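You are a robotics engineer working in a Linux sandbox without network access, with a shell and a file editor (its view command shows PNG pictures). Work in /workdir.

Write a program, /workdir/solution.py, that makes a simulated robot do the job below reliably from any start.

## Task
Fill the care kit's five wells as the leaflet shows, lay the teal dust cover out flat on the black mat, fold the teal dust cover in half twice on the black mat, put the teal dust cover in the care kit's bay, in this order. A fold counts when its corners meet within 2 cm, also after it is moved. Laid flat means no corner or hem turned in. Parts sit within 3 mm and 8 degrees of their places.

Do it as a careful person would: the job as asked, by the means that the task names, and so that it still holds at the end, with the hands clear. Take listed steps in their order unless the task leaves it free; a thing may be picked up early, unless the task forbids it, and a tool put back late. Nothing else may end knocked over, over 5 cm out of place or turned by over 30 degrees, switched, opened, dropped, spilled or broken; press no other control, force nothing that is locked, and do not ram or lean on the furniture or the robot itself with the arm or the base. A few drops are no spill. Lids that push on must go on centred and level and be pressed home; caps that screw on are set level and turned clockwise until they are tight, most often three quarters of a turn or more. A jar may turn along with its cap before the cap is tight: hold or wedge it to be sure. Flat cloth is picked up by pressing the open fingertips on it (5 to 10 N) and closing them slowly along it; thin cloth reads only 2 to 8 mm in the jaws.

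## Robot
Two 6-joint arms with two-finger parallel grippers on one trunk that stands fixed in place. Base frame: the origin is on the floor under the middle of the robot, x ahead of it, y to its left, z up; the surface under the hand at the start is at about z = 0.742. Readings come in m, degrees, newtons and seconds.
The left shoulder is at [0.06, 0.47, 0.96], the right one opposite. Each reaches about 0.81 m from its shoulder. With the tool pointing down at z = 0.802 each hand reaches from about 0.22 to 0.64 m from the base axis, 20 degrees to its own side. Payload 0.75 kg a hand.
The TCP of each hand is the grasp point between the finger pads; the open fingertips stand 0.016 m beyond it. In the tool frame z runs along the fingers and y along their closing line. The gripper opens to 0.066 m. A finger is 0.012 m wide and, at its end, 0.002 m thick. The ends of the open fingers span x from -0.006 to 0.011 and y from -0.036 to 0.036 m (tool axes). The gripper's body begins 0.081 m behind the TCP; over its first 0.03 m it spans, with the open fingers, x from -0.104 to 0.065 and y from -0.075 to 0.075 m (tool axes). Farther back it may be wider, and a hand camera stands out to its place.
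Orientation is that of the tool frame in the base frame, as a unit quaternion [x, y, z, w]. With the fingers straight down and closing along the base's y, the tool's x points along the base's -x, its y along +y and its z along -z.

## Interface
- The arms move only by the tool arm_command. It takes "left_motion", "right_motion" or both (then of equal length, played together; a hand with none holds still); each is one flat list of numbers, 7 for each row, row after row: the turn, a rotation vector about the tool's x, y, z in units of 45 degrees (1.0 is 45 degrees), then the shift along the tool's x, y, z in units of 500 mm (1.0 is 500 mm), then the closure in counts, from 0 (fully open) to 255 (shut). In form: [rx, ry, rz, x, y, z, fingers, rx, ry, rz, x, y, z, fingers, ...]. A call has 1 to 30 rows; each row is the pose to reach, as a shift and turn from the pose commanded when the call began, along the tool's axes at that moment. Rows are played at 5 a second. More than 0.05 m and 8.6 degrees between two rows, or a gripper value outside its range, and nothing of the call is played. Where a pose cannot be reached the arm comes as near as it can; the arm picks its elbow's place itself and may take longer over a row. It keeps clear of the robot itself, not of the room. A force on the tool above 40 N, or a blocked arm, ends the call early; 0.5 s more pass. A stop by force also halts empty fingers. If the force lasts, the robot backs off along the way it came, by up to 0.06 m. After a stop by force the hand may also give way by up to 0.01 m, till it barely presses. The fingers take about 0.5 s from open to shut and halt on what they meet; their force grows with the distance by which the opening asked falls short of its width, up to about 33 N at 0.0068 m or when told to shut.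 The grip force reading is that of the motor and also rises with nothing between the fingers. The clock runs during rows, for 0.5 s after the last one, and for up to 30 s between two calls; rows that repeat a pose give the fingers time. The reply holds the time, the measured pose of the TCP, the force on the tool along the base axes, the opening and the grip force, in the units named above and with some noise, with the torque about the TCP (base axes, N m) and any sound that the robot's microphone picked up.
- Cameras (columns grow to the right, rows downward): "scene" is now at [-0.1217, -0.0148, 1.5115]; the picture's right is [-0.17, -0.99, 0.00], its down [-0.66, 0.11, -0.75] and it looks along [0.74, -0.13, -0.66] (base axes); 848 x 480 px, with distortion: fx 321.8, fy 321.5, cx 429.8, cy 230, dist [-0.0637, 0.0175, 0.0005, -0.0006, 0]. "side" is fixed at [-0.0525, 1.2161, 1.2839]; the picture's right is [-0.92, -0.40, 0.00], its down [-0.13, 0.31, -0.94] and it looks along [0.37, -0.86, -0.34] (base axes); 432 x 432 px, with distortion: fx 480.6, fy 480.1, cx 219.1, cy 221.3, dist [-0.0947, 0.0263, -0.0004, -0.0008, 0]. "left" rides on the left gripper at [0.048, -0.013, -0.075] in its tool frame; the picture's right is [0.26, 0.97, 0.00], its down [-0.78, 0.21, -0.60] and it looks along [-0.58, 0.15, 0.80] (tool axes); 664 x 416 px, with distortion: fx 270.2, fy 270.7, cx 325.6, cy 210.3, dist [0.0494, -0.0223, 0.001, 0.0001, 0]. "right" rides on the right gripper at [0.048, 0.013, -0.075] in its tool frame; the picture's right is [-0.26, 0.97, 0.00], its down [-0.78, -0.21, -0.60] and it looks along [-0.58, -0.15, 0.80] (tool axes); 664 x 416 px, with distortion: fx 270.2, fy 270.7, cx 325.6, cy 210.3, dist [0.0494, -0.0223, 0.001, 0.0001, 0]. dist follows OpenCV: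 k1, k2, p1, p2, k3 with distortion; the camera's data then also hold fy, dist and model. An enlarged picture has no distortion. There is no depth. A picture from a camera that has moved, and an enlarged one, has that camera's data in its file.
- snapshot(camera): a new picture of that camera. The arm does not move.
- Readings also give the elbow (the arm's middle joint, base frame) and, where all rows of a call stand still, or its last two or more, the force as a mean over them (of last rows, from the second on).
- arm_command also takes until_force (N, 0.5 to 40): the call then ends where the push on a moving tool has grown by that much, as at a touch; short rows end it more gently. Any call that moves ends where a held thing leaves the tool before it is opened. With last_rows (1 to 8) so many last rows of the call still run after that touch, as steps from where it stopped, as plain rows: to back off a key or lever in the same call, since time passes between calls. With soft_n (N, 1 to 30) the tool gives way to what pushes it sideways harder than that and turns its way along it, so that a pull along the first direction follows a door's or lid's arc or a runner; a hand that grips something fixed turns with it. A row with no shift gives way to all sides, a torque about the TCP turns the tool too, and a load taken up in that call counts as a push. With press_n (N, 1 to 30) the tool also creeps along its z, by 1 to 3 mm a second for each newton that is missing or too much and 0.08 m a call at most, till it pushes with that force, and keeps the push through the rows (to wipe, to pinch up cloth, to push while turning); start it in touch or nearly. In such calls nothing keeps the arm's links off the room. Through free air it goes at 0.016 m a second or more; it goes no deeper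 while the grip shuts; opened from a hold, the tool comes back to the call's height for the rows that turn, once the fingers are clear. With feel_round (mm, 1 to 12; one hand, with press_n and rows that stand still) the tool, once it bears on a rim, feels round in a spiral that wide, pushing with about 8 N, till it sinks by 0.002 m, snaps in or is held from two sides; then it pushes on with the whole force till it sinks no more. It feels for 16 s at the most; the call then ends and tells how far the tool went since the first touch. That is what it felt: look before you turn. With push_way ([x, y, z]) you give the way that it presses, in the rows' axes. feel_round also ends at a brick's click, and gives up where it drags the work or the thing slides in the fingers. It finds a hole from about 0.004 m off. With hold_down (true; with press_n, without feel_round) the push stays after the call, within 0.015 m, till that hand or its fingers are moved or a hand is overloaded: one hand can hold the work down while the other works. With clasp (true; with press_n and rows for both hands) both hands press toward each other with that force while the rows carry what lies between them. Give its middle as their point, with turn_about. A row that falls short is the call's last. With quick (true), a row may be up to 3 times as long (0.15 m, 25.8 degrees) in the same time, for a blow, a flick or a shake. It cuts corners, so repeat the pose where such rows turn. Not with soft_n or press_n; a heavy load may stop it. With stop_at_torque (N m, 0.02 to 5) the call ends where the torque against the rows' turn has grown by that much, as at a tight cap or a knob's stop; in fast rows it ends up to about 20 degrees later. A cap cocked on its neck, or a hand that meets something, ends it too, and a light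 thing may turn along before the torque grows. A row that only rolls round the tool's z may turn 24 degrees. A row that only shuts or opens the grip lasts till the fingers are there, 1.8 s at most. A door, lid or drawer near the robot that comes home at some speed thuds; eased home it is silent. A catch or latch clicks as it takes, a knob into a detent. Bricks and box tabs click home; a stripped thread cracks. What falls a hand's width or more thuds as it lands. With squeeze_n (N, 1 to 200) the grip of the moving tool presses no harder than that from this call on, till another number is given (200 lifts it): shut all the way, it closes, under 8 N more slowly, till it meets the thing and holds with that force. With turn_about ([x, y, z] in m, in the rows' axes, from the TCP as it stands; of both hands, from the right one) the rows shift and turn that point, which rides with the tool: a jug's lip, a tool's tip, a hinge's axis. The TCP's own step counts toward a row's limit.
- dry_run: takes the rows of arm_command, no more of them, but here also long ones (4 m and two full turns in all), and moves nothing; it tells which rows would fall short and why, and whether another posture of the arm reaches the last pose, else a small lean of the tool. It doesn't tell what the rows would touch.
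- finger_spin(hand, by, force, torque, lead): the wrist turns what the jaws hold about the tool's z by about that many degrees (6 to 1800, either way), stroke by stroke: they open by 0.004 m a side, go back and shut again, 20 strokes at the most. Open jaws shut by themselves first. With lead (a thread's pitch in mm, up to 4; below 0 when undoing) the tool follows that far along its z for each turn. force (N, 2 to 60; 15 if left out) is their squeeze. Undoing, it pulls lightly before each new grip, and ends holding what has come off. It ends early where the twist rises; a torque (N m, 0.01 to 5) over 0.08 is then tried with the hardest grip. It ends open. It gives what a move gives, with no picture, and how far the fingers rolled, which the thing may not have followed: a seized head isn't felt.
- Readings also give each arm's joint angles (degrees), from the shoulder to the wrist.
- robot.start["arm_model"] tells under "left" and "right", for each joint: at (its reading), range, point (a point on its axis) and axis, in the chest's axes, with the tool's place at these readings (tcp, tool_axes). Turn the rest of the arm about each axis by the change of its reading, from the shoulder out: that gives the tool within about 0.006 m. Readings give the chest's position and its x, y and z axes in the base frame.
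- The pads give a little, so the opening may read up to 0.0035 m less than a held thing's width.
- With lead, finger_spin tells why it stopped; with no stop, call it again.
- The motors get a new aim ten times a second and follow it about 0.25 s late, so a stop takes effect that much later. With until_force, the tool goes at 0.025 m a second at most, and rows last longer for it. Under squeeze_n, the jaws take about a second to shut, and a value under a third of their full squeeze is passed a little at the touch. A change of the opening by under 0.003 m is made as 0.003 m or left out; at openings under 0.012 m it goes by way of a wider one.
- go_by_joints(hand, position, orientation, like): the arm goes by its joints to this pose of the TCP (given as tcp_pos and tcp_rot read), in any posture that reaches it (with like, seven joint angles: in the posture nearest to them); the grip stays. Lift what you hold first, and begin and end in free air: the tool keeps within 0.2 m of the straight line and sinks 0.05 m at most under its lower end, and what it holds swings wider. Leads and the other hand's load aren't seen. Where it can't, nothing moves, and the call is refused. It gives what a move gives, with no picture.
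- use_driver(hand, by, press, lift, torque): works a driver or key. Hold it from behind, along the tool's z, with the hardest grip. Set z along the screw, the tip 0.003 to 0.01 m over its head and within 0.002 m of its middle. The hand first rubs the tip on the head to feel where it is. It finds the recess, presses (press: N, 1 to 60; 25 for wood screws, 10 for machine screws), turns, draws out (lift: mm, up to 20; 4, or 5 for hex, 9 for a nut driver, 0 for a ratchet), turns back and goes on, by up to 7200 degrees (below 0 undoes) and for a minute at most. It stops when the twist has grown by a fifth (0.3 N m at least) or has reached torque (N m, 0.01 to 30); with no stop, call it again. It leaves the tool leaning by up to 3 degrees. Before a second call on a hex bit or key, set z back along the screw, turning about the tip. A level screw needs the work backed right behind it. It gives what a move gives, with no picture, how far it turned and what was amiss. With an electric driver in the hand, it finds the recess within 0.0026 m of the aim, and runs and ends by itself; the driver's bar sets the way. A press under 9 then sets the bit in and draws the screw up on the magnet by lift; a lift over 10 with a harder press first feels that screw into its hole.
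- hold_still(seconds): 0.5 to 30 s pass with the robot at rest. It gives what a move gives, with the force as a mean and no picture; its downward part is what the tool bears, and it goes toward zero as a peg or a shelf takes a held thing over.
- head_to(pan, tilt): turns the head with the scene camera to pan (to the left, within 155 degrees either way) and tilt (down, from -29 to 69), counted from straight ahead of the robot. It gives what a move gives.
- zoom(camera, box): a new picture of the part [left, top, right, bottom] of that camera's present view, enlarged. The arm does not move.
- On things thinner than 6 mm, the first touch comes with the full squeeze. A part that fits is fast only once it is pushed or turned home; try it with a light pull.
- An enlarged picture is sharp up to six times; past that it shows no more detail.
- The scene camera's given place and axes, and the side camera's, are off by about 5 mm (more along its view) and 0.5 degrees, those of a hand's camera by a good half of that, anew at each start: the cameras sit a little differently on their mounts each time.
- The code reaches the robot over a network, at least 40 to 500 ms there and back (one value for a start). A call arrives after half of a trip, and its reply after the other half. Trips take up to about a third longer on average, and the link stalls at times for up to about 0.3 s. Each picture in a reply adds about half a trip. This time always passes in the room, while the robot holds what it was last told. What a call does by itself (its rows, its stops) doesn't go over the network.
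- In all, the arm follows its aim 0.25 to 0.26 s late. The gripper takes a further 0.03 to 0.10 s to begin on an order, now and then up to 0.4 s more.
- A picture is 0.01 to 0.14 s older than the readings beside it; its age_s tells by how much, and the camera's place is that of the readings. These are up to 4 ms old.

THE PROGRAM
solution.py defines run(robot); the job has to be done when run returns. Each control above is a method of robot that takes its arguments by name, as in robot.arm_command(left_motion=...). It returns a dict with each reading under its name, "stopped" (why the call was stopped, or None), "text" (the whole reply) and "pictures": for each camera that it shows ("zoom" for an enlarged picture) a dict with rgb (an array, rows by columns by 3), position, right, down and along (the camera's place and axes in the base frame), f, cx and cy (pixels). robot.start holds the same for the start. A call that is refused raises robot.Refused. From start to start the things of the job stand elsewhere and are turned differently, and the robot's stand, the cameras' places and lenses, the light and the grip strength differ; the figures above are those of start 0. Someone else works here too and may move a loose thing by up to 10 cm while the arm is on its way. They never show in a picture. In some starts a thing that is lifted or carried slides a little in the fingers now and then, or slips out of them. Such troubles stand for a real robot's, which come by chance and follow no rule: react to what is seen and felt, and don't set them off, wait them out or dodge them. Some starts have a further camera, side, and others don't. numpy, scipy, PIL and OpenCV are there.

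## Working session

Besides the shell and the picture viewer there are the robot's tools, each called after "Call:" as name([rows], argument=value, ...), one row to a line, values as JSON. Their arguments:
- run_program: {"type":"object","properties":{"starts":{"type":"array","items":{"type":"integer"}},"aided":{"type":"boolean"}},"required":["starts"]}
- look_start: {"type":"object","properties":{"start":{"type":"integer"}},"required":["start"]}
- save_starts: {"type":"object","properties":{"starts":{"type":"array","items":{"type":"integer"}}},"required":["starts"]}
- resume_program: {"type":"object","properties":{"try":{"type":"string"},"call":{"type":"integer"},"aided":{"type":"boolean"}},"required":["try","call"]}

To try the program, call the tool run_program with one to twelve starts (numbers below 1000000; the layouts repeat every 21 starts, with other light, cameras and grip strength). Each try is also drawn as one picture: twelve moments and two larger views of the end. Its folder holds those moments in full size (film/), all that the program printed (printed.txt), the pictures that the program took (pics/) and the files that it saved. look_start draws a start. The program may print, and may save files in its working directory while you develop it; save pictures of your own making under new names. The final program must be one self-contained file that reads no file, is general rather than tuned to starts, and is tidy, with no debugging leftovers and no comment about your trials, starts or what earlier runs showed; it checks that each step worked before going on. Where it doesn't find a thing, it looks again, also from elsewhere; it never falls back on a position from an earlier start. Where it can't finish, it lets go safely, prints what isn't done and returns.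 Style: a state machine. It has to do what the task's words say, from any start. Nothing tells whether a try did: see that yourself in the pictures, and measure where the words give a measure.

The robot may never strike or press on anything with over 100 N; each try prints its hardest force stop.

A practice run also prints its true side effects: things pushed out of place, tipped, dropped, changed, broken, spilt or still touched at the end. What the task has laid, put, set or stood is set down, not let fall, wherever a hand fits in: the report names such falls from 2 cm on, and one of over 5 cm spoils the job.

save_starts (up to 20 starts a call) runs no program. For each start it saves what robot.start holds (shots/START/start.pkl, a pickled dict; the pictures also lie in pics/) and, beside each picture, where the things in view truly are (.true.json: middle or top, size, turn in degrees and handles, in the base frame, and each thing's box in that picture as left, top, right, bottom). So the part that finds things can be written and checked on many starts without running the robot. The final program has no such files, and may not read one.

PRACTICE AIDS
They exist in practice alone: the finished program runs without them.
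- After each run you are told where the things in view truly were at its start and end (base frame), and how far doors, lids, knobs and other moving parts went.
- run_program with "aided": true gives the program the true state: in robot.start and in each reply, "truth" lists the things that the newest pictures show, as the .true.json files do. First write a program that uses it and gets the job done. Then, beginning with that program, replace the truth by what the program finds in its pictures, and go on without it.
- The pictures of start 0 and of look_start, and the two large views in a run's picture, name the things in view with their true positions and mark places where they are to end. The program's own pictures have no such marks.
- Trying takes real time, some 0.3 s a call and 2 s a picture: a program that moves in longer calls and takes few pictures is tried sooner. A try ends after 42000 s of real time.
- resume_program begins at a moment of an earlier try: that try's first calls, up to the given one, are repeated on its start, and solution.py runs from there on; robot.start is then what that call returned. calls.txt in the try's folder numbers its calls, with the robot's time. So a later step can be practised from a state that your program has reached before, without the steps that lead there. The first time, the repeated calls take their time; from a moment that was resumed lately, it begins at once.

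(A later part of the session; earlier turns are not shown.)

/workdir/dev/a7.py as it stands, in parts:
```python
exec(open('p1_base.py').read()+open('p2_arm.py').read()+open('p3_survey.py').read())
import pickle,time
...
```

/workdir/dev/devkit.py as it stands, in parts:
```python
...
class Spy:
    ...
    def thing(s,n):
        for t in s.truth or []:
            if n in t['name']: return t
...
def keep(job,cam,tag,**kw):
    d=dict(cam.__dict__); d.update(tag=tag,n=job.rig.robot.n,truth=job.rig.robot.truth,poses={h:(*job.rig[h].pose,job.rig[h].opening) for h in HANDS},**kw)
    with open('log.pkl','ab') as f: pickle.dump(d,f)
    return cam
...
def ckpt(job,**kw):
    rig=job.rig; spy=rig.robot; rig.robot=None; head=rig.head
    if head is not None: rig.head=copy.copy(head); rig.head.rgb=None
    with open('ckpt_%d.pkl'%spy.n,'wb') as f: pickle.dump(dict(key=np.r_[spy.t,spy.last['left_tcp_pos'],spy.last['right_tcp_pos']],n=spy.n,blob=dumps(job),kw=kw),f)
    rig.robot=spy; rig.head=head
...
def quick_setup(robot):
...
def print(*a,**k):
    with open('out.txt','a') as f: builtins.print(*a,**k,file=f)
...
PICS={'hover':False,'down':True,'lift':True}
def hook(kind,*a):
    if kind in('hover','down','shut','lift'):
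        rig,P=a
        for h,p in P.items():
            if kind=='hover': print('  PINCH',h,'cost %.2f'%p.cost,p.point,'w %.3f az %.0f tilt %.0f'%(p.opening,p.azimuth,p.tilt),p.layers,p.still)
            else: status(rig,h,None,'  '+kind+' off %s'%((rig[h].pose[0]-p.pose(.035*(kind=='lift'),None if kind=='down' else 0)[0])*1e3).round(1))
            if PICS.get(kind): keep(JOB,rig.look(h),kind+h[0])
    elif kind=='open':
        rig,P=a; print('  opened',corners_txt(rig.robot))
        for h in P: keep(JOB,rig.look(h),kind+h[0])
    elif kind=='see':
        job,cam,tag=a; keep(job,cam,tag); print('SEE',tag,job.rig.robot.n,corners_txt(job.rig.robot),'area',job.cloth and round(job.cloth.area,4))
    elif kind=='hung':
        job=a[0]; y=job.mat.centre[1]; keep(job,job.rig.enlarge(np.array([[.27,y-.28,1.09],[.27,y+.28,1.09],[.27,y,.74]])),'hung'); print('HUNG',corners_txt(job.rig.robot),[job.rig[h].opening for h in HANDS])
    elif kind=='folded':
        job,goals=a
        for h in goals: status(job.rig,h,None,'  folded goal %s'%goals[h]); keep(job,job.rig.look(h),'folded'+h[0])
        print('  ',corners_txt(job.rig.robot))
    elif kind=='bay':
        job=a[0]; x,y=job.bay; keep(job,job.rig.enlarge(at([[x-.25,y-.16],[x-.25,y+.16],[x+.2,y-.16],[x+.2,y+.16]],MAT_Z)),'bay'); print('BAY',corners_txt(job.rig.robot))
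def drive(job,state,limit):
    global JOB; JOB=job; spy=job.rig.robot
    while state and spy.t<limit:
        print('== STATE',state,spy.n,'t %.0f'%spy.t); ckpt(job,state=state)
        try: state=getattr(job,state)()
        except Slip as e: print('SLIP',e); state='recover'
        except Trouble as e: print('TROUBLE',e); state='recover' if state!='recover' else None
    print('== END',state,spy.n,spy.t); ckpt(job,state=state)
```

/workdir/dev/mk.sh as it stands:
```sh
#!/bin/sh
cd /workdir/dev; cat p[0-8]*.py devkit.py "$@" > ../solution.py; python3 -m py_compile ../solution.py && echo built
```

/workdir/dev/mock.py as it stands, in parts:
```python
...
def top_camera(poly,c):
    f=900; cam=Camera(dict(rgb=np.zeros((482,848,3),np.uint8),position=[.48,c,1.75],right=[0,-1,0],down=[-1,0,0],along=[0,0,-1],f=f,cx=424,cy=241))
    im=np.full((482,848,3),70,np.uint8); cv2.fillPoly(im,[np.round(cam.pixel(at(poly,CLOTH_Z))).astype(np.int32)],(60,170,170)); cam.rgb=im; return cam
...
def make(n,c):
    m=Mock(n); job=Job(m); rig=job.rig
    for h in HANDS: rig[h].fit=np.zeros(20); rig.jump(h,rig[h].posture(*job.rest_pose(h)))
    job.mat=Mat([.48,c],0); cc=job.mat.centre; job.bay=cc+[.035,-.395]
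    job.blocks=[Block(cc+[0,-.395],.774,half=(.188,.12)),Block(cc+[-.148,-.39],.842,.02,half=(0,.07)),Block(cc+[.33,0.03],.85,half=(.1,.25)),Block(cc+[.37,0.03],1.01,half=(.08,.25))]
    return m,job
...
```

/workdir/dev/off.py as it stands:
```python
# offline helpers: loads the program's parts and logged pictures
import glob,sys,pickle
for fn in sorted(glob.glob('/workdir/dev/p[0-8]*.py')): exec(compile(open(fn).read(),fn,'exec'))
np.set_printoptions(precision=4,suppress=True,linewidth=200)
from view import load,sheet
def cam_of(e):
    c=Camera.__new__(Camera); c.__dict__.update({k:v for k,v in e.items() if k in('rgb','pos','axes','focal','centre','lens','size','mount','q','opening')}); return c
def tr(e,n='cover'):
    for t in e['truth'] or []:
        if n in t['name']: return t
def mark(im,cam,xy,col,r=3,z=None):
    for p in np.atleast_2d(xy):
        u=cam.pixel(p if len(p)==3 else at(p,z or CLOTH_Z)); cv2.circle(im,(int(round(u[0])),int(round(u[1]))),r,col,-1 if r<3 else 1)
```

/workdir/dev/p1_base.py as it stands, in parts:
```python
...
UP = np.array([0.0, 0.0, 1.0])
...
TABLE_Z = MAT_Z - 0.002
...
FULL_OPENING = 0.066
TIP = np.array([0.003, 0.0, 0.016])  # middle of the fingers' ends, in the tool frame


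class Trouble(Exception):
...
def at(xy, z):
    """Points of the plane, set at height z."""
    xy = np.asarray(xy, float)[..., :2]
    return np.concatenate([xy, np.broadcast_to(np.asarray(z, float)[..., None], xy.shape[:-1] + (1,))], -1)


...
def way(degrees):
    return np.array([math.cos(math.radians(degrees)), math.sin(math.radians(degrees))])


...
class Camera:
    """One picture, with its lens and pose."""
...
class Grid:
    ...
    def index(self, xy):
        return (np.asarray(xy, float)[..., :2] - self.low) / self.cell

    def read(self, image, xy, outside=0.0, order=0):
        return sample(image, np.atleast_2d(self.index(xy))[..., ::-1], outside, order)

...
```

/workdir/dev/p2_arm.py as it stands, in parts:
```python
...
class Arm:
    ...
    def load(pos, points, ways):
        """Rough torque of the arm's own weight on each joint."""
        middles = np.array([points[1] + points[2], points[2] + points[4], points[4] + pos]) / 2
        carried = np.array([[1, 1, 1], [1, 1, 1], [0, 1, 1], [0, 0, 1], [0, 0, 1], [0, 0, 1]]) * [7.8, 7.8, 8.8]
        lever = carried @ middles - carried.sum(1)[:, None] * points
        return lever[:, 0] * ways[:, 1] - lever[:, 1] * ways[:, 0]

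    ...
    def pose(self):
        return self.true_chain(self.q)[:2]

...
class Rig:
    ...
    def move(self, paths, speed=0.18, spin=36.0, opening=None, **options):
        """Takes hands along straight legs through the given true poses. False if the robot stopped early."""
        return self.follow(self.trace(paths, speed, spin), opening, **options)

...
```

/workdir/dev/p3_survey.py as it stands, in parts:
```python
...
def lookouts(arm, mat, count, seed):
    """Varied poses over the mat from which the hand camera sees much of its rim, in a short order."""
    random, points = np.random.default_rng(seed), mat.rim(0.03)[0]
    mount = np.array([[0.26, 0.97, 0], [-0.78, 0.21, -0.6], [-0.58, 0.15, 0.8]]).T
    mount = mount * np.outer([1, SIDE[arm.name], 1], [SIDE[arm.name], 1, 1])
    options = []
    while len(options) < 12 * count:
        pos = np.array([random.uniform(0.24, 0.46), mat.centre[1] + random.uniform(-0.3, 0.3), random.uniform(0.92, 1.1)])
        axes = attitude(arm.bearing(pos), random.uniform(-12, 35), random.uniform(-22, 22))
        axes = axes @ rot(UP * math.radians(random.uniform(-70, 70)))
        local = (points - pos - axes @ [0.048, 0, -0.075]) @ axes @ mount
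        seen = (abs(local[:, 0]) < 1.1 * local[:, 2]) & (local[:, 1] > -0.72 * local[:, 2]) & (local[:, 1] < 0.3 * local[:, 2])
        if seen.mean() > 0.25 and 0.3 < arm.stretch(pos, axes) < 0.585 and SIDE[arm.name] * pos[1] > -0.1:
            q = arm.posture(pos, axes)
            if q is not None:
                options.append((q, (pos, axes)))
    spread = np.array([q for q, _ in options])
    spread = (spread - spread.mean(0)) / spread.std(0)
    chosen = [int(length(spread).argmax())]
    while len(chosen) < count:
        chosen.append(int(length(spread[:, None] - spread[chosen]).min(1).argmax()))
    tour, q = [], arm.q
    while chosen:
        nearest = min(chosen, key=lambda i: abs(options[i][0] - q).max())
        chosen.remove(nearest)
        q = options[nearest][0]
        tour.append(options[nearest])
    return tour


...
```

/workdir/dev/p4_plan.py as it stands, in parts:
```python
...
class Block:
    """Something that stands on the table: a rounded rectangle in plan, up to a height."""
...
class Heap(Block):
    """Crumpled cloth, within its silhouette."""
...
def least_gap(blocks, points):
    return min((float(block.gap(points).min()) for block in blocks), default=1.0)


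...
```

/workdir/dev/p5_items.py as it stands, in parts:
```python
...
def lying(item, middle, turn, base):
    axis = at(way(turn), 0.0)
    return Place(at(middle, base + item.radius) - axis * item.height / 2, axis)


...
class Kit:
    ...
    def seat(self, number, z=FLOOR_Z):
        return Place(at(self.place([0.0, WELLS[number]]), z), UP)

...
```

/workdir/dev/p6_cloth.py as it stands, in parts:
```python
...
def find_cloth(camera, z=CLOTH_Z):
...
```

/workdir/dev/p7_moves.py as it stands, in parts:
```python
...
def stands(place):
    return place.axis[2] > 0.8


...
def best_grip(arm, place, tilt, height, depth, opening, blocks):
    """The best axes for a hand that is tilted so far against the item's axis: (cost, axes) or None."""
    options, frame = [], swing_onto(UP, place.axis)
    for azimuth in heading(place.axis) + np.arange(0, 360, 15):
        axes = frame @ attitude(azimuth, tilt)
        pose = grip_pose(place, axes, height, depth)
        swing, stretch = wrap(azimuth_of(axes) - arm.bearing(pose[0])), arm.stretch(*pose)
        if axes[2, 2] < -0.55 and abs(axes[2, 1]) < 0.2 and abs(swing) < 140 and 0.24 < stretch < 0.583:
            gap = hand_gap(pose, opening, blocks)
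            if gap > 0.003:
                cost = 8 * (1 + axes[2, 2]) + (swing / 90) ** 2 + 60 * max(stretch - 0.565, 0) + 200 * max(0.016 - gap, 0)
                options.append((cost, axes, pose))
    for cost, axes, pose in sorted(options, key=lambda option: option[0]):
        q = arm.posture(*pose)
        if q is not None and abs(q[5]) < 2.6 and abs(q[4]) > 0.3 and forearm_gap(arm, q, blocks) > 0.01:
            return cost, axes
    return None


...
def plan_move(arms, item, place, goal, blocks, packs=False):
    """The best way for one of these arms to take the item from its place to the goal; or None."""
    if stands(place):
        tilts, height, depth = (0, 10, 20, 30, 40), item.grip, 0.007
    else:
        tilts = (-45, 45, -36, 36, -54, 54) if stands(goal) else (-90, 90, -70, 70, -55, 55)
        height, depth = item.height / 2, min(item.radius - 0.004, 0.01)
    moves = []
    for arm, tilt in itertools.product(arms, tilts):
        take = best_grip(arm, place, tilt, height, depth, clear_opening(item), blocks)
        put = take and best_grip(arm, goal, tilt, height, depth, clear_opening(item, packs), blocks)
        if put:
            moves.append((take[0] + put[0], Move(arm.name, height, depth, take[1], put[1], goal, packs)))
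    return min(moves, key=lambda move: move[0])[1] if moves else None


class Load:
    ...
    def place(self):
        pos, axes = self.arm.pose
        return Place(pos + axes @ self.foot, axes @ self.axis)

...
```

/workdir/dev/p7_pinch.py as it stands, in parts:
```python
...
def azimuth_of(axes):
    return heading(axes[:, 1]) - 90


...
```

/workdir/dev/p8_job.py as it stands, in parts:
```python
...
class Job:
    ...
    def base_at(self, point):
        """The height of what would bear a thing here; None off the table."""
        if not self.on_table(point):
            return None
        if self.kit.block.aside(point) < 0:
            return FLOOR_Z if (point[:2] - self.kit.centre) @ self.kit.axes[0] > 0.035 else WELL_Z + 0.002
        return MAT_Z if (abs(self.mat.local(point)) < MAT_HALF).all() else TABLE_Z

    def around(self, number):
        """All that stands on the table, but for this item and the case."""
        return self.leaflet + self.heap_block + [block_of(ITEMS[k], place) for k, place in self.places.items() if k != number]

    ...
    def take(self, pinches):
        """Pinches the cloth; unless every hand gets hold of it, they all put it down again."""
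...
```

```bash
        self.places[number] = self.kit.seat(number)
        self.packed.add(number)
        self.release(clear_opening(load.item, True))
        self.blocks = self.around(None) + [self.kit.block]
        return "next_item"

    def recover_item(self):
        """Puts back what the hand still holds, and starts on the container afresh."""
        if self.load is not None and self.load.held():
            place = self.places[self.number]
            self.bring(Place(place.foot + 0.02 * UP, place.axis), self.move.take)
            self.move = self.move._replace(goal=place, put=self.move.take, packs=False)
            self.set_down()
        elif self.load is not None:
            self.release(clear_opening(self.load.item))
            self.rig.wait(2.0)
        return "next_item"

'''+s[b:]
open('p8_job.py','w').write(s)
E
cat > b8.py <<'E'
from off import *
import off,time
def hook(*a): pass
off.hook=hook
for s in (0,1,2,3,5,6,9,12):
    L=load('025_start%d'%s); E={e['tag']:cam_of(e) for e in L}
    st=pickle.load(open(f'/workdir/shots/{s}/start.pkl','rb'))
    class R: start=st
    job=Job(R); k=st['pictures']['scene']; d=pickle.load(open('cache/cal_%.1f_%.1f_%.1f.pkl'%(k['f'],k['cx'],k['cy']),'rb')); job.mat=Mat(*d['mat'])
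    job.rig.head=E['head']; job.see_half=lambda side:E['kit' if side<0 else 'items']; t=time.time(); job.see_table(); t1=time.time()
    lf=[t for t in L[-1]['truth'] if 'leaflet' in t['name']]
    print(s,'leaflet',job.leaflet and (job.leaflet[0].centre,round(heading(job.leaflet[0].axes[0]))),lf and (lf[0]['centre'],lf[0]['yaw']+90),'t %.1f'%(t1-t),job.packed,len(job.heap_block))
    T=[t['centre'] for t in L[0]['truth'][:5]]
    print('   ',[(k,((p.foot[:2]-T[k][:2])*1e3).round(0).tolist(),round(p.axis[2])) for k,p in job.places.items()])
    print('  head only',[ (round(f[0],2) if f else None) for f in [find_item(E['head'],it,job.base_at) for it in ITEMS]],'items',[ (round(f[0],2) if f else None) for f in [find_item(E['items'],it,job.base_at) for it in ITEMS]],'kit',[ (round(f[0],2) if f else None) for f in [find_item(E['kit'],it,job.base_at) for it in ITEMS]])
E
python3 b8.py 2>&1 | sed 's/np.float64//g'
```

```text
0 leaflet (array([0.8094, 0.2589]), 4) ([0.797, 0.247, 0.873], 3.0) t 0.9 set() 1
    [(0, [-1.0, 6.0], 1), (1, [-1.0, 6.0], 1), (2, [-1.0, 7.0], 1), (3, [-1.0, 7.0], 1), (4, [-2.0, 6.0], 1)]
  head only [(1.12), (1.55), (1.5), (1.55), (0.9)] items [(1.99), (2.01), (2.07), (1.77), (2.05)] kit [None, None, None, None, None]
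1 leaflet (array([0.8339, 0.199 ]), -4) ([0.819, 0.191, 0.873], -3.0) t 1.4 set() 1
    [(0, [3.0, 5.0], 1), (1, [2.0, 4.0], 1), (2, [2.0, 4.0], 1), (3, [3.0, 4.0], 1), (4, [2.0, 5.0], 1)]
  head only [None, (1.53), (1.98), (1.47), (1.43)] items [(1.82), (2.03), (2.07), (1.75), (2.05)] kit [None, None, None, None, None]
2 leaflet (array([ 0.8064, -0.1271]), -2) ([0.801, -0.129, 0.873], -2.0) t 1.0 set() 1
    [(0, [-6.0, 1.0], 1), (1, [-7.0, 1.0], 1), (2, [-6.0, 2.0], 1), (3, [-7.0, 2.0], 1), (4, [-6.0, 3.0], 1)]
  head only [None, (1.89), (1.7), (1.52), (0.86)] items [(1.7), (2.07), (2.07), (1.81), (1.95)] kit [None, None, None, None, None]
3 leaflet (array([0.8091, 0.0068]), 0) [] t 1.4 set() 1
    [(0, [0.0, 1.0], 1), (1, [0.0, 0.0], 1), (2, [0.0, 1.0], 1), (3, [1.0, 0.0], 1), (4, [-0.0, 0.0], 1)]
  head only [(1.08), (1.76), (1.09), (1.43), (0.86)] items [(1.75), (2.04), (2.04), (1.9), (2.05)] kit [None, None, None, None, None]
5 leaflet (array([ 0.8282, -0.0671]), -2) [] t 1.1 set() 0
    [(0, [-0.0, 3.0], 1), (1, [0.0, 3.0], 1), (2, [0.0, 3.0], 1), (3, [0.0, 3.0], 1), (4, [0.0, 3.0], 1)]
  head only [(0.76), (1.68), (1.31), (1.33), (0.93)] items [(1.71), (1.97), (2.07), (1.87), (1.95)] kit [None, None, None, None, None]
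6 leaflet (array([0.8288, 0.2439]), 13) [] t 1.0 set() 0
    [(0, [-4.0, -10.0], 1), (1, [-3.0, -9.0], 1), (2, [-3.0, -9.0], 1), (3, [-2.0, -10.0], 1), (4, [-4.0, -9.0], 1)]
  head only [(1.17), (1.51), (1.62), (1.35), (0.87)] items [(2.03), (2.04), (2.09), (1.83), (1.98)] kit [None, None, None, None, None]
9 leaflet (array([0.8369, 0.2532]), -11) ([0.832, 0.254, 0.873], -11.0) t 1.1 set() 1
    [(0, [-6.0, -3.0], 1), (1, [-5.0, -3.0], 1), (2, [-5.0, -3.0], 1), (3, [-5.0, -3.0], 1), (4, [-5.0, -3.0], 1)]
  head only [(1.2), (1.91), (2.01), (1.47), (1.33)] items [(1.98), (1.99), (2.1), (1.91), (2.0)] kit [None, None, None, None, None]
12 leaflet (array([ 0.8098, -0.1219]), 2) [] t 1.4 set() 1
    [(0, [1.0, -4.0], 1), (1, [-0.0, -3.0], 1), (2, [2.0, -2.0], 1), (3, [1.0, -5.0], 1), (4, [0.0, -3.0], 1)]
  head only [(1.12), (1.74), (1.2), (1.36), (0.93)] items [(1.82), (1.97), (2.09), (1.91), (2.05)] kit [None, None, None, None, None]
```

```bash
cd /workdir/dev; cat > mock15.py <<'E'
from mock import *
import json,time,sys
NAMES=('tub','bottle','tube','gun','vial')
def truth(s):
    T={}
    for fn in glob.glob(f'/workdir/shots/{s}/**/*.true.json',recursive=True):
        d=json.load(open(fn))
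        for t in (d if isinstance(d,list) else d.get('things',d.get('truth',[]))): T[t['name']]=t
    return T
off.sight_near=lambda *a:1; off.fit_place=lambda item,s,place,*a:(place,1.); off.fit_kit=lambda c,k,s:(k,np.ones(5))
def one(s,lie=None):
    T=truth(s); c=T['black mat']['top'][1]; m,job=make(s,c); rig=job.rig
    W={k:Place(at([t['centre'] for key,t in T.items() if key.endswith(n)][0],TABLE_Z),UP) for k,n in enumerate(NAMES)}
    job.kit=Kit([.3285,c-.395],0); job.leaflet=[Block(np.array([.705,c+.08])+way(0)*(0.2+b)/2,TABLE_Z+h,half=((0.2-b)/2,.215)) for b,h in((-.004,.06),(.022,.14),(.06,.27))]
    cam=Camera(m.start['pictures']['scene']); C=np.array(T['teal dust cover']['corners'])[:,:2]; heap=Heap(find_cloth(top_camera(C,c)))
    job.places=W; job.heap_block=[heap]
    if lie:
        k,xy,turn=lie; W[k]=lying(ITEMS[k],np.array(xy),turn,job.base_at(np.array(xy))); job.packed=set(range(k))
        for j in range(k): W[j]=job.kit.seat(j)
    def see(): job.blocks=job.around(None)+[job.kit.block]
    job.see_table=see; rig.look=lambda n:None; rig.enlarge=lambda *a:None; state='next_item'; out=[]; t0=time.time()
    try:
        while state!='inspect' and not(lie and lie[0] in job.packed):
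            if state=='grasp': m.held=2*ITEMS[job.number].radius; v=job.move; out.append('%d%s%s t%.0f a%.0f>%.0f %s'%(job.number,v.name[0],'W' if v.packs else '' if stands(v.goal) else 'L',np.degrees(np.arccos(-v.take[2,2])),azimuth_of(v.take),azimuth_of(v.put),'' if v.packs else v.goal.foot[:2].round(2)))
            state=getattr(job,state)()
    except Trouble as e: out.append('!!! %s %s'%(state,e))
    print(s,c,lie or '','t %.0f calls %d cpu %.0f'%(m.t,m.n,time.time()-t0),' | '.join(out),flush=True)
if sys.argv[1]=='all':
    for s in range(int(sys.argv[2]),21,2): one(s)
else:
    r=np.random.default_rng(int(sys.argv[2]))
    for i in range(20):
        s=int(r.integers(21)); c=truth(s)['black mat']['top'][1]; one(s,(int(r.integers(5)),(round(r.uniform(.3,.6),2),round(c+r.choice([r.uniform(.12,.25),r.uniform(-.45,-.15)]),2)),int(r.integers(360))))
E
export OMP_NUM_THREADS=1 OPENBLAS_NUM_THREADS=1; (python3 mock15.py all 0 > /tmp/m0.txt 2>&1 &  python3 mock15.py all 1 > /tmp/m1.txt 2>&1; wait); cat /tmp/m0.txt /tmp/m1.txt
```

```text
0 0.12  t 198 calls 92 cpu 9 0l t0 a-15>0 [ 0.33 -0.03] | 0rW t0 a45>45  | 1l t0 a30>-60 [ 0.31 -0.03] | 1rW t0 a60>75  | 2l t0 a0>-60 [ 0.31 -0.03] | 2rW t0 a60>90  | 3l t0 a-15>-60 [ 0.31 -0.03] | 3rW t10 a60>60  | 4l t0 a0>-60 [ 0.31 -0.03] | 4rW t10 a60>60 
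2 -0.18  t 182 calls 80 cpu 6 0rW t20 a60>60  | 1l t0 a-30>-60 [ 0.33 -0.01] | 1rW t0 a60>-75  | 2rW t40 a60>75  | 3l t0 a-15>-60 [0.33 0.01] | 3rW t0 a60>-75  | 4l t10 a-30>-60 [0.33 0.01] | 4rW t0 a60>-90 
4 -0.08  t 208 calls 95 cpu 7 0l t10 a-15>-60 [ 0.33 -0.01] | 0rW t0 a60>15  | 1l t0 a-75>-60 [ 0.33 -0.01] | 1rW t0 a60>75  | 2l t0 a-30>-60 [ 0.33 -0.01] | 2rW t0 a60>-90  | 3l t0 a-30>-60 [ 0.33 -0.01] | 3rW t0 a60>-75  | 4l t20 a-30>-60 [ 0.33 -0.01] | 4rW t0 a60>-90 
6 0.12  t 197 calls 92 cpu 9 0l t0 a0>-60 [ 0.33 -0.01] | 0rW t0 a60>45  | 1l t0 a0>-60 [ 0.33 -0.01] | 1rW t0 a60>75  | 2l t0 a15>-60 [ 0.33 -0.01] | 2rW t0 a60>90  | 3l t0 a15>-60 [ 0.33 -0.01] | 3rW t10 a60>60  | 4l t0 a0>-60 [ 0.33 -0.01] | 4rW t10 a60>60 
8 0.12  t 200 calls 92 cpu 9 0l t0 a0>-60 [ 0.33 -0.01] | 0rW t0 a60>45  | 1l t0 a15>-60 [ 0.33 -0.01] | 1rW t0 a60>75  | 2l t0 a0>-60 [ 0.33 -0.01] | 2rW t0 a60>90  | 3l t10 a0>-60 [ 0.33 -0.01] | 3rW t10 a60>60  | 4l t0 a0>-60 [ 0.33 -0.01] | 4rW t10 a60>60 
10 -0.08  t 205 calls 94 cpu 9 0l t0 a-15>-60 [0.33 0.01] | 0rW t0 a60>15  | 1l t0 a-30>-60 [0.33 0.01] | 1rW t0 a60>75  | 2l t0 a-45>-60 [0.33 0.01] | 2rW t0 a60>-90  | 3l t0 a-30>-60 [0.33 0.01] | 3rW t0 a60>-75  | 4l t0 a-45>-60 [0.33 0.01] | 4rW t0 a60>-90 
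12 -0.08  t 204 calls 94 cpu 9 0l t0 a-15>-60 [ 0.33 -0.03] | 0rW t0 a60>15  | 1l t0 a-30>-60 [ 0.31 -0.03] | 1rW t0 a60>75  | 2l t0 a-15>-60 [ 0.31 -0.03] | 2rW t0 a60>-90  | 3l t20 a-15>-60 [ 0.31 -0.03] | 3rW t0 a60>-75  | 4l t0 a-30>-60 [ 0.31 -0.03] | 4rW t0 a60>-90 
14 -0.08  t 209 calls 95 cpu 9 0l t0 a-30>-60 [ 0.33 -0.01] | 0rW t0 a60>15  | 1l t30 a-15>-60 [ 0.33 -0.01] | 1rW t0 a60>75  | 2l t0 a-15>-60 [ 0.33 -0.01] | 2rW t0 a60>-90  | 3l t0 a-30>-60 [ 0.33 -0.01] | 3rW t0 a60>-75  | 4l t0 a-15>-60 [ 0.33 -0.01] | 4rW t0 a60>-90 
16 -0.08  t 208 calls 95 cpu 9 0l t0 a-45>-60 [ 0.33 -0.01] | 0rW t0 a60>15  | 1l t0 a-30>-60 [ 0.33 -0.01] | 1rW t0 a60>75  | 2l t0 a-45>-60 [ 0.33 -0.01] | 2rW t0 a60>-90  | 3l t0 a-30>-60 [ 0.33 -0.01] | 3rW t0 a60>-75  | 4l t0 a-15>-60 [ 0.33 -0.01] | 4rW t0 a60>-90 
18 -0.08  t 204 calls 94 cpu 9 0l t0 a-30>-60 [0.33 0.01] | 0rW t0 a60>15  | 1l t0 a-30>-60 [0.33 0.01] | 1rW t0 a60>75  | 2l t0 a-30>-60 [0.33 0.01] | 2rW t0 a60>-90  | 3l t0 a-15>-60 [0.33 0.01] | 3rW t0 a60>-75  | 4l t0 a-15>-60 [0.33 0.01] | 4rW t0 a60>-90 
20 -0.08  t 195 calls 88 cpu 7 0l t10 a-30>-60 [ 0.33 -0.03] | 0rW t0 a60>15  | 1l t20 a-30>-60 [ 0.31 -0.03] | 1rW t0 a60>75  | 2l t0 a-30>-60 [ 0.31 -0.03] | 2rW t0 a60>-90  | 3l t0 a-15>-60 [ 0.31 -0.03] | 3rW t0 a60>-75  | 4rW t40 a75>60 
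1 0.07  t 205 calls 93 cpu 9 0l t20 a60>-15 [ 0.33 -0.06] | 0rW t0 a60>45  | 1l t0 a-15>-120 [ 0.31 -0.02] | 1rW t0 a60>75  | 2l t0 a0>-60 [ 0.31 -0.02] | 2rW t0 a60>90  | 3l t0 a-15>-105 [ 0.31 -0.02] | 3rW t10 a60>60  | 4l t0 a0>-120 [ 0.31 -0.02] | 4rW t10 a60>60 
3 -0.08  t 203 calls 94 cpu 8 0l t0 a0>-60 [0.33 0.01] | 0rW t0 a60>15  | 1l t0 a-30>-60 [0.33 0.01] | 1rW t0 a60>75  | 2l t0 a-30>-60 [0.33 0.01] | 2rW t0 a60>-90  | 3l t0 a-30>-60 [0.33 0.01] | 3rW t0 a60>-75  | 4l t0 a-30>-60 [0.33 0.01] | 4rW t0 a60>-90 
5 -0.08  t 195 calls 88 cpu 7 0l t0 a-30>-60 [0.33 0.01] | 0rW t0 a60>15  | 1l t0 a-45>-60 [0.33 0.01] | 1rW t0 a60>75  | 2l t0 a-15>-60 [0.33 0.01] | 2rW t0 a60>-90  | 3l t0 a-30>-60 [0.33 0.01] | 3rW t0 a60>-75  | 4rW t40 a75>60 
7 -0.08  t 207 calls 95 cpu 8 0l t10 a-30>-60 [ 0.33 -0.01] | 0rW t0 a60>15  | 1l t0 a-30>-60 [ 0.33 -0.01] | 1rW t0 a60>75  | 2l t0 a-30>-60 [ 0.33 -0.01] | 2rW t0 a60>-90  | 3l t0 a-15>-60 [ 0.33 -0.01] | 3rW t0 a60>-75  | 4l t0 a-30>-60 [ 0.33 -0.01] | 4rW t0 a60>-90 
9 0.12  t 199 calls 92 cpu 9 0l t0 a15>-60 [ 0.33 -0.01] | 0rW t0 a60>45  | 1l t10 a-15>-60 [0.33 0.01] | 1rW t0 a60>75  | 2l t0 a0>-60 [0.33 0.01] | 2rW t0 a60>90  | 3l t0 a15>-60 [0.33 0.01] | 3rW t10 a60>60  | 4l t0 a0>-60 [0.33 0.01] | 4rW t10 a60>60 
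11 -0.08  t 205 calls 94 cpu 8 0l t30 a-15>-60 [ 0.33 -0.01] | 0rW t0 a60>15  | 1l t0 a-60>-60 [ 0.31 -0.01] | 1rW t0 a60>75  | 2l t0 a-30>-60 [ 0.33 -0.01] | 2rW t0 a60>-90  | 3l t0 a-15>-60 [ 0.31 -0.01] | 3rW t0 a60>-75  | 4l t0 a-15>-60 [ 0.33 -0.01] | 4rW t0 a60>-90 
13 0.12  t 197 calls 92 cpu 10 0l t0 a0>-60 [0.33 0.01] | 0rW t0 a60>45  | 1l t0 a0>-60 [0.33 0.01] | 1rW t0 a60>75  | 2l t0 a0>-60 [0.33 0.01] | 2rW t0 a60>90  | 3l t0 a15>-60 [0.33 0.01] | 3rW t10 a60>60  | 4l t0 a-15>-60 [0.33 0.01] | 4rW t10 a60>60 
15 0.12  t 196 calls 92 cpu 8 0l t0 a0>-60 [0.33 0.05] | 0rW t10 a-255>45  | 1l t0 a0>-60 [0.31 0.03] | 1rW t0 a-255>75  | 2l t0 a-15>-60 [0.31 0.03] | 2rW t0 a75>90  | 3l t0 a0>-60 [0.31 0.03] | 3rW t10 a-255>60  | 4l t0 a0>-60 [0.31 0.03] | 4rW t10 a-240>60 
17 0.12  t 199 calls 92 cpu 10 0l t10 a30>-75 [ 0.33 -0.07] | 0rW t0 a60>45  | 1l t10 a0>-105 [ 0.31 -0.05] | 1rW t0 a60>75  | 2l t10 a15>-90 [ 0.31 -0.05] | 2rW t0 a60>90  | 3l t10 a0>-90 [ 0.31 -0.05] | 3rW t10 a60>60  | 4l t10 a15>-105 [ 0.31 -0.05] | 4rW t10 a60>60 
19 0.12  t 197 calls 92 cpu 9 0l t0 a0>-60 [ 0.33 -0.01] | 0rW t0 a60>45  | 1l t0 a0>-60 [0.33 0.01] | 1rW t0 a60>75  | 2l t0 a0>-60 [ 0.33 -0.01] | 2rW t0 a60>90  | 3l t0 a0>-60 [ 0.33 -0.01] | 3rW t10 a60>60  | 4l t0 a15>-60 [0.33 0.01] | 4rW t10 a60>60 
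```

```bash
cd /workdir/dev; python3 - <<'E'
s=open('p7_moves.py').read()
s=s.replace('''                cost = 8 * (1 + axes[2, 2]) + (swing / 90) ** 2 + 60 * max(stretch - 0.565, 0) + 200 * max(0.016 - gap, 0)
''','''                view = least_gap(blocks, np.linspace(place.foot, pose[0] + axes @ CAMERA_PLACE + 0.03 * UP, 12))
                cost = (8 * (1 + axes[2, 2]) + (swing / 90) ** 2 + 60 * max(stretch - 0.565, 0)
                        + 200 * max(0.016 - gap, 0) + 150 * np.clip(0.012 - view, 0, 0.02))
''')
s=s.replace("tilts, height, depth = (0, 10, 20, 30, 40), item.grip, 0.007","tilts, height, depth = range(0, 30 if packs else 50, 10), item.grip, 0.007")
open('p7_moves.py','w').write(s)
s=open('p1_base.py').read()
s=s.replace("in the tool frame\n","in the tool frame\nCAMERA_PLACE = np.array([0.048, 0.0, -0.075])\n",1)
open('p1_base.py','w').write(s)
s=open('p3_survey.py').read()
s=s.replace("axes @ [0.048, 0, -0.075]","axes @ CAMERA_PLACE")
open('p3_survey.py','w').write(s)
E
export OMP_NUM_THREADS=1 OPENBLAS_NUM_THREADS=1; (python3 mock15.py all 0 > /tmp/m0.txt 2>&1 &  python3 mock15.py lie 1 > /tmp/m1.txt 2>&1; wait); cat /tmp/m0.txt /tmp/m1.txt | sed 's/np.float64//g'
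```

```text
0 0.12  t 198 calls 92 cpu 9 0l t0 a-15>0 [ 0.33 -0.03] | 0rW t0 a45>45  | 1l t0 a30>-60 [ 0.31 -0.03] | 1rW t0 a60>75  | 2l t0 a0>-60 [ 0.31 -0.03] | 2rW t0 a60>90  | 3l t0 a-15>-60 [ 0.31 -0.03] | 3rW t10 a60>60  | 4l t0 a0>-60 [ 0.31 -0.03] | 4rW t10 a60>60 
2 -0.18  t 190 calls 85 cpu 9 0rW t20 a60>60  | 1l t0 a-30>-60 [ 0.33 -0.01] | 1rW t0 a60>-75  | 2l t0 a-45>-60 [ 0.33 -0.01] | 2rW t10 a60>75  | 3l t0 a-15>-60 [0.33 0.01] | 3rW t0 a60>-75  | 4l t10 a-30>-60 [0.33 0.01] | 4rW t10 a60>60 
4 -0.08  t 202 calls 92 cpu 8 0l t10 a-15>-60 [ 0.33 -0.01] | 0rW t0 a60>15  | 1l t0 a-75>-60 [ 0.33 -0.01] | 1rW t0 a60>75  | 2l t0 a-30>-60 [ 0.33 -0.01] | 2rW t10 a60>75  | 3l t0 a-30>-60 [ 0.33 -0.01] | 3rW t10 a60>60  | 4l t20 a-30>-60 [ 0.33 -0.01] | 4rW t10 a60>60 
6 0.12  t 197 calls 92 cpu 8 0l t0 a0>-60 [ 0.33 -0.01] | 0rW t0 a60>45  | 1l t0 a0>-60 [ 0.33 -0.01] | 1rW t0 a60>75  | 2l t0 a15>-60 [ 0.33 -0.01] | 2rW t0 a60>90  | 3l t0 a15>-60 [ 0.33 -0.01] | 3rW t10 a60>60  | 4l t0 a0>-60 [ 0.33 -0.01] | 4rW t10 a60>60 
8 0.12  t 200 calls 92 cpu 7 0l t0 a0>-60 [ 0.33 -0.01] | 0rW t0 a60>45  | 1l t0 a15>-60 [ 0.33 -0.01] | 1rW t0 a60>75  | 2l t0 a0>-60 [ 0.33 -0.01] | 2rW t0 a60>90  | 3l t10 a0>-60 [ 0.33 -0.01] | 3rW t10 a60>60  | 4l t0 a0>-60 [ 0.33 -0.01] | 4rW t10 a60>60 
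10 -0.08  t 202 calls 92 cpu 8 0l t0 a-15>-60 [0.33 0.01] | 0rW t0 a60>15  | 1l t0 a-30>-60 [0.33 0.01] | 1rW t0 a60>75  | 2l t0 a-45>-60 [0.33 0.01] | 2rW t10 a60>75  | 3l t0 a-30>-60 [0.33 0.01] | 3rW t10 a60>60  | 4l t0 a-45>-60 [0.33 0.01] | 4rW t10 a60>60 
12 -0.08  t 201 calls 92 cpu 7 0l t0 a-15>-60 [ 0.33 -0.03] | 0rW t0 a60>15  | 1l t0 a-30>-60 [ 0.31 -0.03] | 1rW t0 a60>75  | 2l t0 a-15>-60 [ 0.31 -0.03] | 2rW t10 a60>75  | 3l t20 a-15>-60 [ 0.31 -0.03] | 3rW t10 a60>60  | 4l t0 a-30>-60 [ 0.31 -0.03] | 4rW t10 a60>60 
14 -0.08  t 203 calls 92 cpu 7 0l t0 a-30>-60 [ 0.33 -0.01] | 0rW t0 a60>15  | 1l t30 a-15>-60 [ 0.33 -0.01] | 1rW t0 a60>75  | 2l t0 a-15>-60 [ 0.33 -0.01] | 2rW t10 a60>75  | 3l t0 a-30>-60 [ 0.33 -0.01] | 3rW t10 a60>60  | 4l t0 a-15>-60 [ 0.33 -0.01] | 4rW t10 a60>60 
16 -0.08  t 202 calls 92 cpu 6 0l t0 a-45>-60 [ 0.33 -0.01] | 0rW t0 a60>15  | 1l t0 a-30>-60 [ 0.33 -0.01] | 1rW t0 a60>75  | 2l t0 a-45>-60 [ 0.33 -0.01] | 2rW t10 a60>75  | 3l t0 a-30>-60 [ 0.33 -0.01] | 3rW t10 a60>60  | 4l t0 a-15>-60 [ 0.33 -0.01] | 4rW t10 a60>60 
18 -0.08  t 201 calls 92 cpu 6 0l t0 a-30>-60 [0.33 0.01] | 0rW t0 a60>15  | 1l t0 a-30>-60 [0.33 0.01] | 1rW t0 a60>75  | 2l t0 a-30>-60 [0.33 0.01] | 2rW t10 a60>75  | 3l t0 a-15>-60 [0.33 0.01] | 3rW t10 a60>60  | 4l t0 a-15>-60 [0.33 0.01] | 4rW t10 a60>60 
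20 -0.08  t 203 calls 92 cpu 7 0l t10 a-30>-60 [ 0.33 -0.03] | 0rW t0 a60>15  | 1l t20 a-30>-60 [ 0.31 -0.03] | 1rW t0 a60>75  | 2l t0 a-30>-60 [ 0.31 -0.03] | 2rW t10 a60>75  | 3l t0 a-15>-60 [ 0.31 -0.03] | 3rW t10 a60>60  | 4l t0 a-45>-60 [ 0.31 -0.03] | 4rW t10 a60>60 
9 0.12 (2, (0.59, (0.26)), 112) t 45 calls 20 cpu 2 2l t45 a-68>-150 [0.33 0.01] | 2rW t0 a60>90 
18 -0.08 (2, (0.55, (0.09)), 9) t 4 calls 2 cpu 1 !!! plan_item no hand can take the tap tube where it is
18 -0.08 (3, (0.46, (0.08)), 109) t 44 calls 19 cpu 2 3l t45 a-71>30 [0.33 0.01] | 3rW t10 a60>60 
2 -0.18 (2, (0.34, (-0.57)), 94) t 4 calls 2 cpu 1 !!! plan_item no hand can take the tap tube where it is
0 0.12 (3, (0.38, (-0.04)), 346) t 4 calls 2 cpu 1 !!! plan_item no hand can take the grease gun where it is
1 0.07 (3, (0.46, (0.23)), 349) t 4 calls 2 cpu 1 !!! plan_item no hand can take the grease gun where it is
8 0.12 (2, (0.33, (0.32)), 220) t 48 calls 21 cpu 1 2l t36 a-140>-30 [ 0.33 -0.01] | 2rW t0 a60>90 
16 -0.08 (4, (0.31, (0.11)), 22) t 45 calls 20 cpu 2 4l t36 a22>-60 [ 0.33 -0.01] | 4rW t10 a60>60 
9 0.12 (3, (0.56, (0.32)), 302) t 70 calls 29 cpu 3 3lL t0 a-238>-20 [0.44 0.33] | 3l t36 a-20>-165 [0.33 0.01] | 3rW t10 a60>60 
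12 -0.08 (2, (0.45, (-0.49)), 295) t 39 calls 19 cpu 2 2r t36 a-65>45 [ 0.31 -0.03] | 2rW t10 a60>75 
1 0.07 (3, (0.54, (0.21)), 68) t 47 calls 21 cpu 2 3l t36 a68>-30 [ 0.31 -0.02] | 3rW t10 a60>60 
10 -0.08 (0, (0.56, (0.15)), 169) t 4 calls 2 cpu 1 !!! plan_item no hand can take the grease tub where it is
12 -0.08 (1, (0.3, (0.12)), 300) t 42 calls 19 cpu 2 1l t36 a-60>-60 [ 0.31 -0.03] | 1rW t0 a60>75 
20 -0.08 (1, (0.36, (-0.29)), 346) t 4 calls 2 cpu 1 !!! plan_item no hand can take the oil bottle where it is
18 -0.08 (0, (0.44, (-0.4)), 212) t 44 calls 20 cpu 2 0r t54 a32>-195 [0.33 0.01] | 0rW t0 a60>15 
18 -0.08 (0, (0.5, (0.16)), 318) t 4 calls 2 cpu 1 !!! plan_item no hand can take the grease tub where it is
1 0.07 (3, (0.37, (-0.32)), 299) t 4 calls 2 cpu 1 !!! plan_item no hand can take the grease gun where it is
6 0.12 (0, (0.55, (-0.22)), 114) t 42 calls 20 cpu 1 0r t36 a-246>60 [ 0.33 -0.01] | 0rW t0 a60>45 
/workdir/dev/mock15.py:24: RuntimeWarning: invalid value encountered in arccos
  if state=='grasp': m.held=2*ITEMS[job.number].radius; v=job.move; out.append('%d%s%s t%.0f a%.0f>%.0f %s'%(job.number,v.name[0],'W' if v.packs else '' if stands(v.goal) else 'L',np.degrees(np.arccos(-v.take[2,2])),azimuth_of(v.take),azimuth_of(v.put),'' if v.packs else v.goal.foot[:2].round(2)))
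0 0.12 (3, (0.35, (-0.33)), 94) t 185 calls 77 cpu 10 3rL tnan a-86>58 [ 0.34 -0.03] | 3rL t0 a58>58 [ 0.34 -0.03] | 3rL t0 a58>58 [ 0.34 -0.03] | 3rL t0 a58>58 [ 0.34 -0.03] | 3rL t0 a58>58 [ 0.34 -0.03] | 3rL t0 a58>58 [ 0.34 -0.03] | 3rL t0 a58>58 [ 0.34 -0.03] | 4l t0 a0>-60 [0.31 0.03] | 4rW t0 a30>15 
11 -0.08 (2, (0.33, (0.12)), 261) t 43 calls 19 cpu 2 2l t36 a-99>-60 [ 0.33 -0.01] | 2rW t10 a60>75 
```

```bash
cd /workdir/dev; python3 - <<'E'
s=open('devkit.py').read()
s=s.replace("def hook(kind,*a):\n    if kind in","""def item_truth(spy,k):
    t=spy.thing(('tub','bottle','tap tube','gun','vial')[k] if k else 'grease tub'); return t and (t['centre'],t['tilt'])
def hook(kind,*a):
    if kind=='kit': job,cam,sh=a; keep(job,cam,'kit'); print('  kit',job.kit.centre,round(job.kit.turn,2),sh.round(2),'true bay',(job.rig.robot.thing('bay') or {}).get('top'))
    elif kind=='left': keep(a[0],a[1],'left')
    elif kind=='seated': job,k,d,sh=a; print('  seated?',k,(d*1e3).round(1),round(sh,2),item_truth(job.rig.robot,k))
    elif kind=='found':
        job,k,f=a
        if job.places[k].axis[2]<.99 or max(x[0] for x in f)<1.5: print('  found',k,[round(x[0],2) for x in f],job.places[k],item_truth(job.rig.robot,k))
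    elif kind=='plan': v=a[0].move; print('  PLAN',a[0].number,v.name,'packs' if v.packs else v.goal,'lean %.0f az %.0f > %.0f'%(np.degrees(np.arccos(min(1,-v.take[2,2]))),azimuth_of(v.take),azimuth_of(v.put)))
    elif kind=='grasp': job,cam,p,q,sh=a; keep(job,cam,'grasp%d%s'%(job.number,job.move.name[0])); print('  hover shift',((q.foot-p.foot)*1e3).round(1),'share %.2f'%sh,q.axis,item_truth(job.rig.robot,job.number))
    elif kind=='at': job,pose=a; print('  at err',((job.load.arm.pose[0]-pose[0])*1e3).round(1),'hold',job.load.foot,job.load.axis)
    elif kind=='over': job,cam=a; keep(job,cam,'over%d%s'%(job.number,job.move.name[0]),load=job.load.place); print('  over w %.4f'%job.load.arm.opening,job.load.place,item_truth(job.rig.robot,job.number))
    elif kind=='review': l,q,sh=a; p=l.place; print('  review foot',((q.foot-p.foot)*1e3).round(1),'axis',np.degrees(q.axis-p.axis).round(1),'share %.2f'%sh)
    elif kind=='wells': job,k,sh=a; print('  wells',((k.seat(job.number).foot-job.kit.seat(job.number).foot)*1e3).round(1),round(k.turn-job.kit.turn,2),sh.round(2))
    elif kind=='lowered': job,p=a; l=job.load; print('  lowered %.3f err'%p.foot[2],((l.place.foot-p.foot)*1e3).round(1),'tilt',np.degrees(l.place.axis[:2]).round(1),'F',l.arm.force,'w',l.arm.opening)
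    elif kind=='felt': print('  FELT',a[0].rig.robot.last['text'][:400],a[0].load.place)
    elif kind in""")
a=s.index('def drive(')
s=s[:a]+'''ITEM_STATES=('next_item','search','plan_item','grasp','deliver','set_down','insert','recover_item')
def drive(job,state,limit,until=()):
    global JOB; JOB=job; spy=job.rig.robot; import traceback; fails=0
    while state and spy.t<limit and state not in until:
        print('== STATE',state,spy.n,'t %.0f'%spy.t); ckpt(job,state=state)
        try: state=getattr(job,state)()
        except Trouble as e:
            print('SLIP' if isinstance(e,Slip) else 'TROUBLE',e); fails+=1
            state=None if state.startswith('recover') or fails>15 else 'recover_item' if state in ITEM_STATES else 'recover'
        except Exception: print(traceback.format_exc()); break
    print('== END',state,spy.n,spy.t); ckpt(job,state=state)
'''
open('devkit.py','w').write(s)
E
cat > exp15.py <<'E'
def run(robot):
    spy,job,rig=quick_setup(robot)
    drive(job,'next_item',420,('inspect',))
E
./mk.sh exp15.py
```

```text
built
```

Call:
run_program(starts=[0,2,5], aided=true)

```text
start 0: the program ran to its end; ended at 27 s after 17 calls; force stops 0; side effects: kit grease is still touched; kit grease does not stay where it was left; picture: runs/026_start0/film.png
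truly, at the start (base frame, m): small grease tub middle [0.309, 0.429, 0.764], turned 64.0 degrees; oil dropper bottle middle [0.455, 0.404, 0.789], turned -153.0 degrees; spare tap tube middle [0.472, 0.466, 0.784], turned -106.0 degrees; push grease gun middle [0.605, 0.455, 0.789], turned 47.0 degrees; fuse vial middle [0.557, 0.459, 0.768], turned -100.0 degrees; teal dust cover middle [0.506, 0.051, 0.767], its own corners [[0.529, 0.1, 0.743], [0.612, 0.043, 0.744], [0.464, 0.088, 0.779], [0.361, 0.024, 0.743]], 18% lying open; black mat top [0.48, 0.12, 0.742], turned -90.0 degrees; care kit's bay top [0.515, -0.275, 0.744], turned -90.0 degrees; care kit case middle [0.482, -0.275, 0.757], turned -90.0 degrees
truly, at the end (base frame, m): small grease tub middle [0.329, -0.048, 0.786], turned 124.0 degrees; oil dropper bottle middle [0.455, 0.404, 0.789], turned -153.0 degrees; spare tap tube middle [0.472, 0.466, 0.784], turned -106.0 degrees; push grease gun middle [0.605, 0.455, 0.789], turned 47.0 degrees; fuse vial middle [0.557, 0.459, 0.768], turned -100.0 degrees; teal dust cover middle [0.506, 0.051, 0.767], its own corners [[0.529, 0.1, 0.743], [0.612, 0.043, 0.744], [0.464, 0.088, 0.779], [0.361, 0.024, 0.743]], 18% lying open; black mat top [0.48, 0.12, 0.742], turned -90.0 degrees; care kit's bay top [0.515, -0.275, 0.744], turned -90.0 degrees; care kit case middle [0.482, -0.275, 0.757], turned -90.0 degrees

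start 2: the program ran to its end; ended at 36 s after 19 calls; force stops 0; side effects: kit grease is still touched; picture: runs/026_start2/film.png
truly, at the start (base frame, m): small grease tub middle [0.314, 0.096, 0.764], turned -86.0 degrees; oil dropper bottle middle [0.376, 0.255, 0.789], turned -178.0 degrees; spare tap tube middle [0.378, 0.164, 0.784], turned -102.0 degrees; push grease gun middle [0.469, 0.33, 0.789], turned 18.0 degrees; fuse vial middle [0.549, 0.128, 0.768], turned 152.0 degrees; teal dust cover middle [0.489, -0.123, 0.767], its own corners [[0.524, -0.077, 0.743], [0.592, -0.155, 0.743], [0.504, -0.099, 0.806], [0.324, -0.089, 0.743]], 21% lying open; black mat top [0.48, -0.18, 0.742], turned -90.0 degrees; care kit's bay top [0.515, -0.575, 0.744], turned -90.0 degrees; care kit case middle [0.482, -0.575, 0.757], turned -90.0 degrees; care kit leaflet middle [0.801, -0.129, 0.873], turned -92.0 degrees
truly, at the end (base frame, m): small grease tub middle [0.33, -0.49, 0.819], turned -86.0 degrees; oil dropper bottle middle [0.376, 0.255, 0.789], turned -178.0 degrees; spare tap tube middle [0.378, 0.164, 0.784], turned -102.0 degrees; push grease gun middle [0.469, 0.33, 0.789], turned 18.0 degrees; fuse vial middle [0.549, 0.128, 0.768], turned 152.0 degrees; teal dust cover middle [0.489, -0.123, 0.767], its own corners [[0.524, -0.077, 0.743], [0.592, -0.155, 0.743], [0.504, -0.099, 0.806], [0.324, -0.089, 0.743]], 21% lying open; black mat top [0.48, -0.18, 0.742], turned -90.0 degrees; care kit's bay top [0.515, -0.575, 0.744], turned -90.0 degrees; care kit case middle [0.482, -0.575, 0.757], turned -90.0 degrees

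start 5: the program ran to its end; ended at 23 s after 17 calls; force stops 0; side effects: kit grease is still touched; kit grease does not stay where it was left; picture: runs/026_start5/film.png
truly, at the start (base frame, m): small grease tub middle [0.421, 0.277, 0.764], turned -158.0 degrees; oil dropper bottle middle [0.341, 0.247, 0.789], turned -169.0 degrees; spare tap tube middle [0.401, 0.357, 0.784], turned -85.0 degrees; push grease gun middle [0.429, 0.191, 0.789], turned 27.0 degrees; fuse vial middle [0.29, 0.202, 0.768], turned -23.0 degrees; teal dust cover middle [0.522, -0.07, 0.766], its own corners [[0.559, -0.017, 0.743], [0.627, -0.089, 0.743], [0.496, -0.043, 0.797], [0.359, -0.088, 0.743]], 21% lying open; black mat top [0.48, -0.08, 0.742], turned -90.0 degrees; care kit's bay top [0.515, -0.475, 0.744], turned -90.0 degrees; care kit case middle [0.482, -0.475, 0.757], turned -90.0 degrees
truly, at the end (base frame, m): small grease tub middle [0.332, 0.009, 0.784], turned 172.0 degrees; oil dropper bottle middle [0.341, 0.247, 0.789], turned -169.0 degrees; spare tap tube middle [0.401, 0.357, 0.784], turned -85.0 degrees; push grease gun middle [0.429, 0.191, 0.789], turned 27.0 degrees; fuse vial middle [0.29, 0.202, 0.768], turned -23.0 degrees; teal dust cover middle [0.522, -0.07, 0.766], its own corners [[0.559, -0.017, 0.743], [0.627, -0.089, 0.743], [0.496, -0.043, 0.797], [0.359, -0.088, 0.743]], 21% lying open; black mat top [0.48, -0.08, 0.742], turned -90.0 degrees; care kit's bay top [0.515, -0.475, 0.744], turned -90.0 degrees; care kit case middle [0.482, -0.475, 0.757], turned -90.0 degrees
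```

```bash
cd /workdir/runs; cat 026_start0/out.txt | cut -c1-220
```

```text
== STATE next_item 7 t 7
  kit [ 0.3323 -0.2709] 0.45 [0.87 1.   1.   1.   1.  ] true bay [0.515, -0.275, 0.744]
== STATE plan_item 9 t 7
  PLAN 0 left Place(foot=array([ 0.3304, -0.0441,  0.742 ]), axis=array([0., 0., 1.])) lean 10 az -75 > -15
== STATE grasp 9 t 7
  hover shift [ 1.  -0.4  0. ] share 0.93 [0. 0. 1.] ([0.309, 0.429, 0.764], 0)
  at err [-0.5  0.2 -0.6] hold [0.0096 0.     0.0479] [-0.1742 -0.     -0.9847]
== STATE deliver 15 t 21
Traceback (most recent call last):
  File "solution.py", line 2133, in drive
    try: state=getattr(job,state)()
               ~~~~~~~~~~~~~~~~~~^^
  File "solution.py", line 1680, in deliver
    hook("over", self, camera)
    ~~~~^^^^^^^^^^^^^^^^^^^^^^
  File "solution.py", line 2104, in hook
    elif kind=='over': job,cam=a; keep(job,cam,'over%d%s'%(job.number,job.move.name[0]),load=job.load.place); print('  over w %.4f'%job.load.arm.opening,job.load.place,item_truth(job.rig.robot,job.number))
                                  ~~~~^^^^^^^^^^^^^^^^^^^^^^^^^^^^^^^^^^^^^^^^^^^^^^^^^^^^^^^^^^^^^^^^^^^^^^
  File "solution.py", line 2024, in keep
    with open('log.pkl','ab') as f: pickle.dump(d,f)
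                                    ~~~~~~~~~~~^^^^^
_pickle.PicklingError: Can't pickle <class '<run_path>.Place'>: import of module '<run_path>' failed

== END deliver 17 27.0
```

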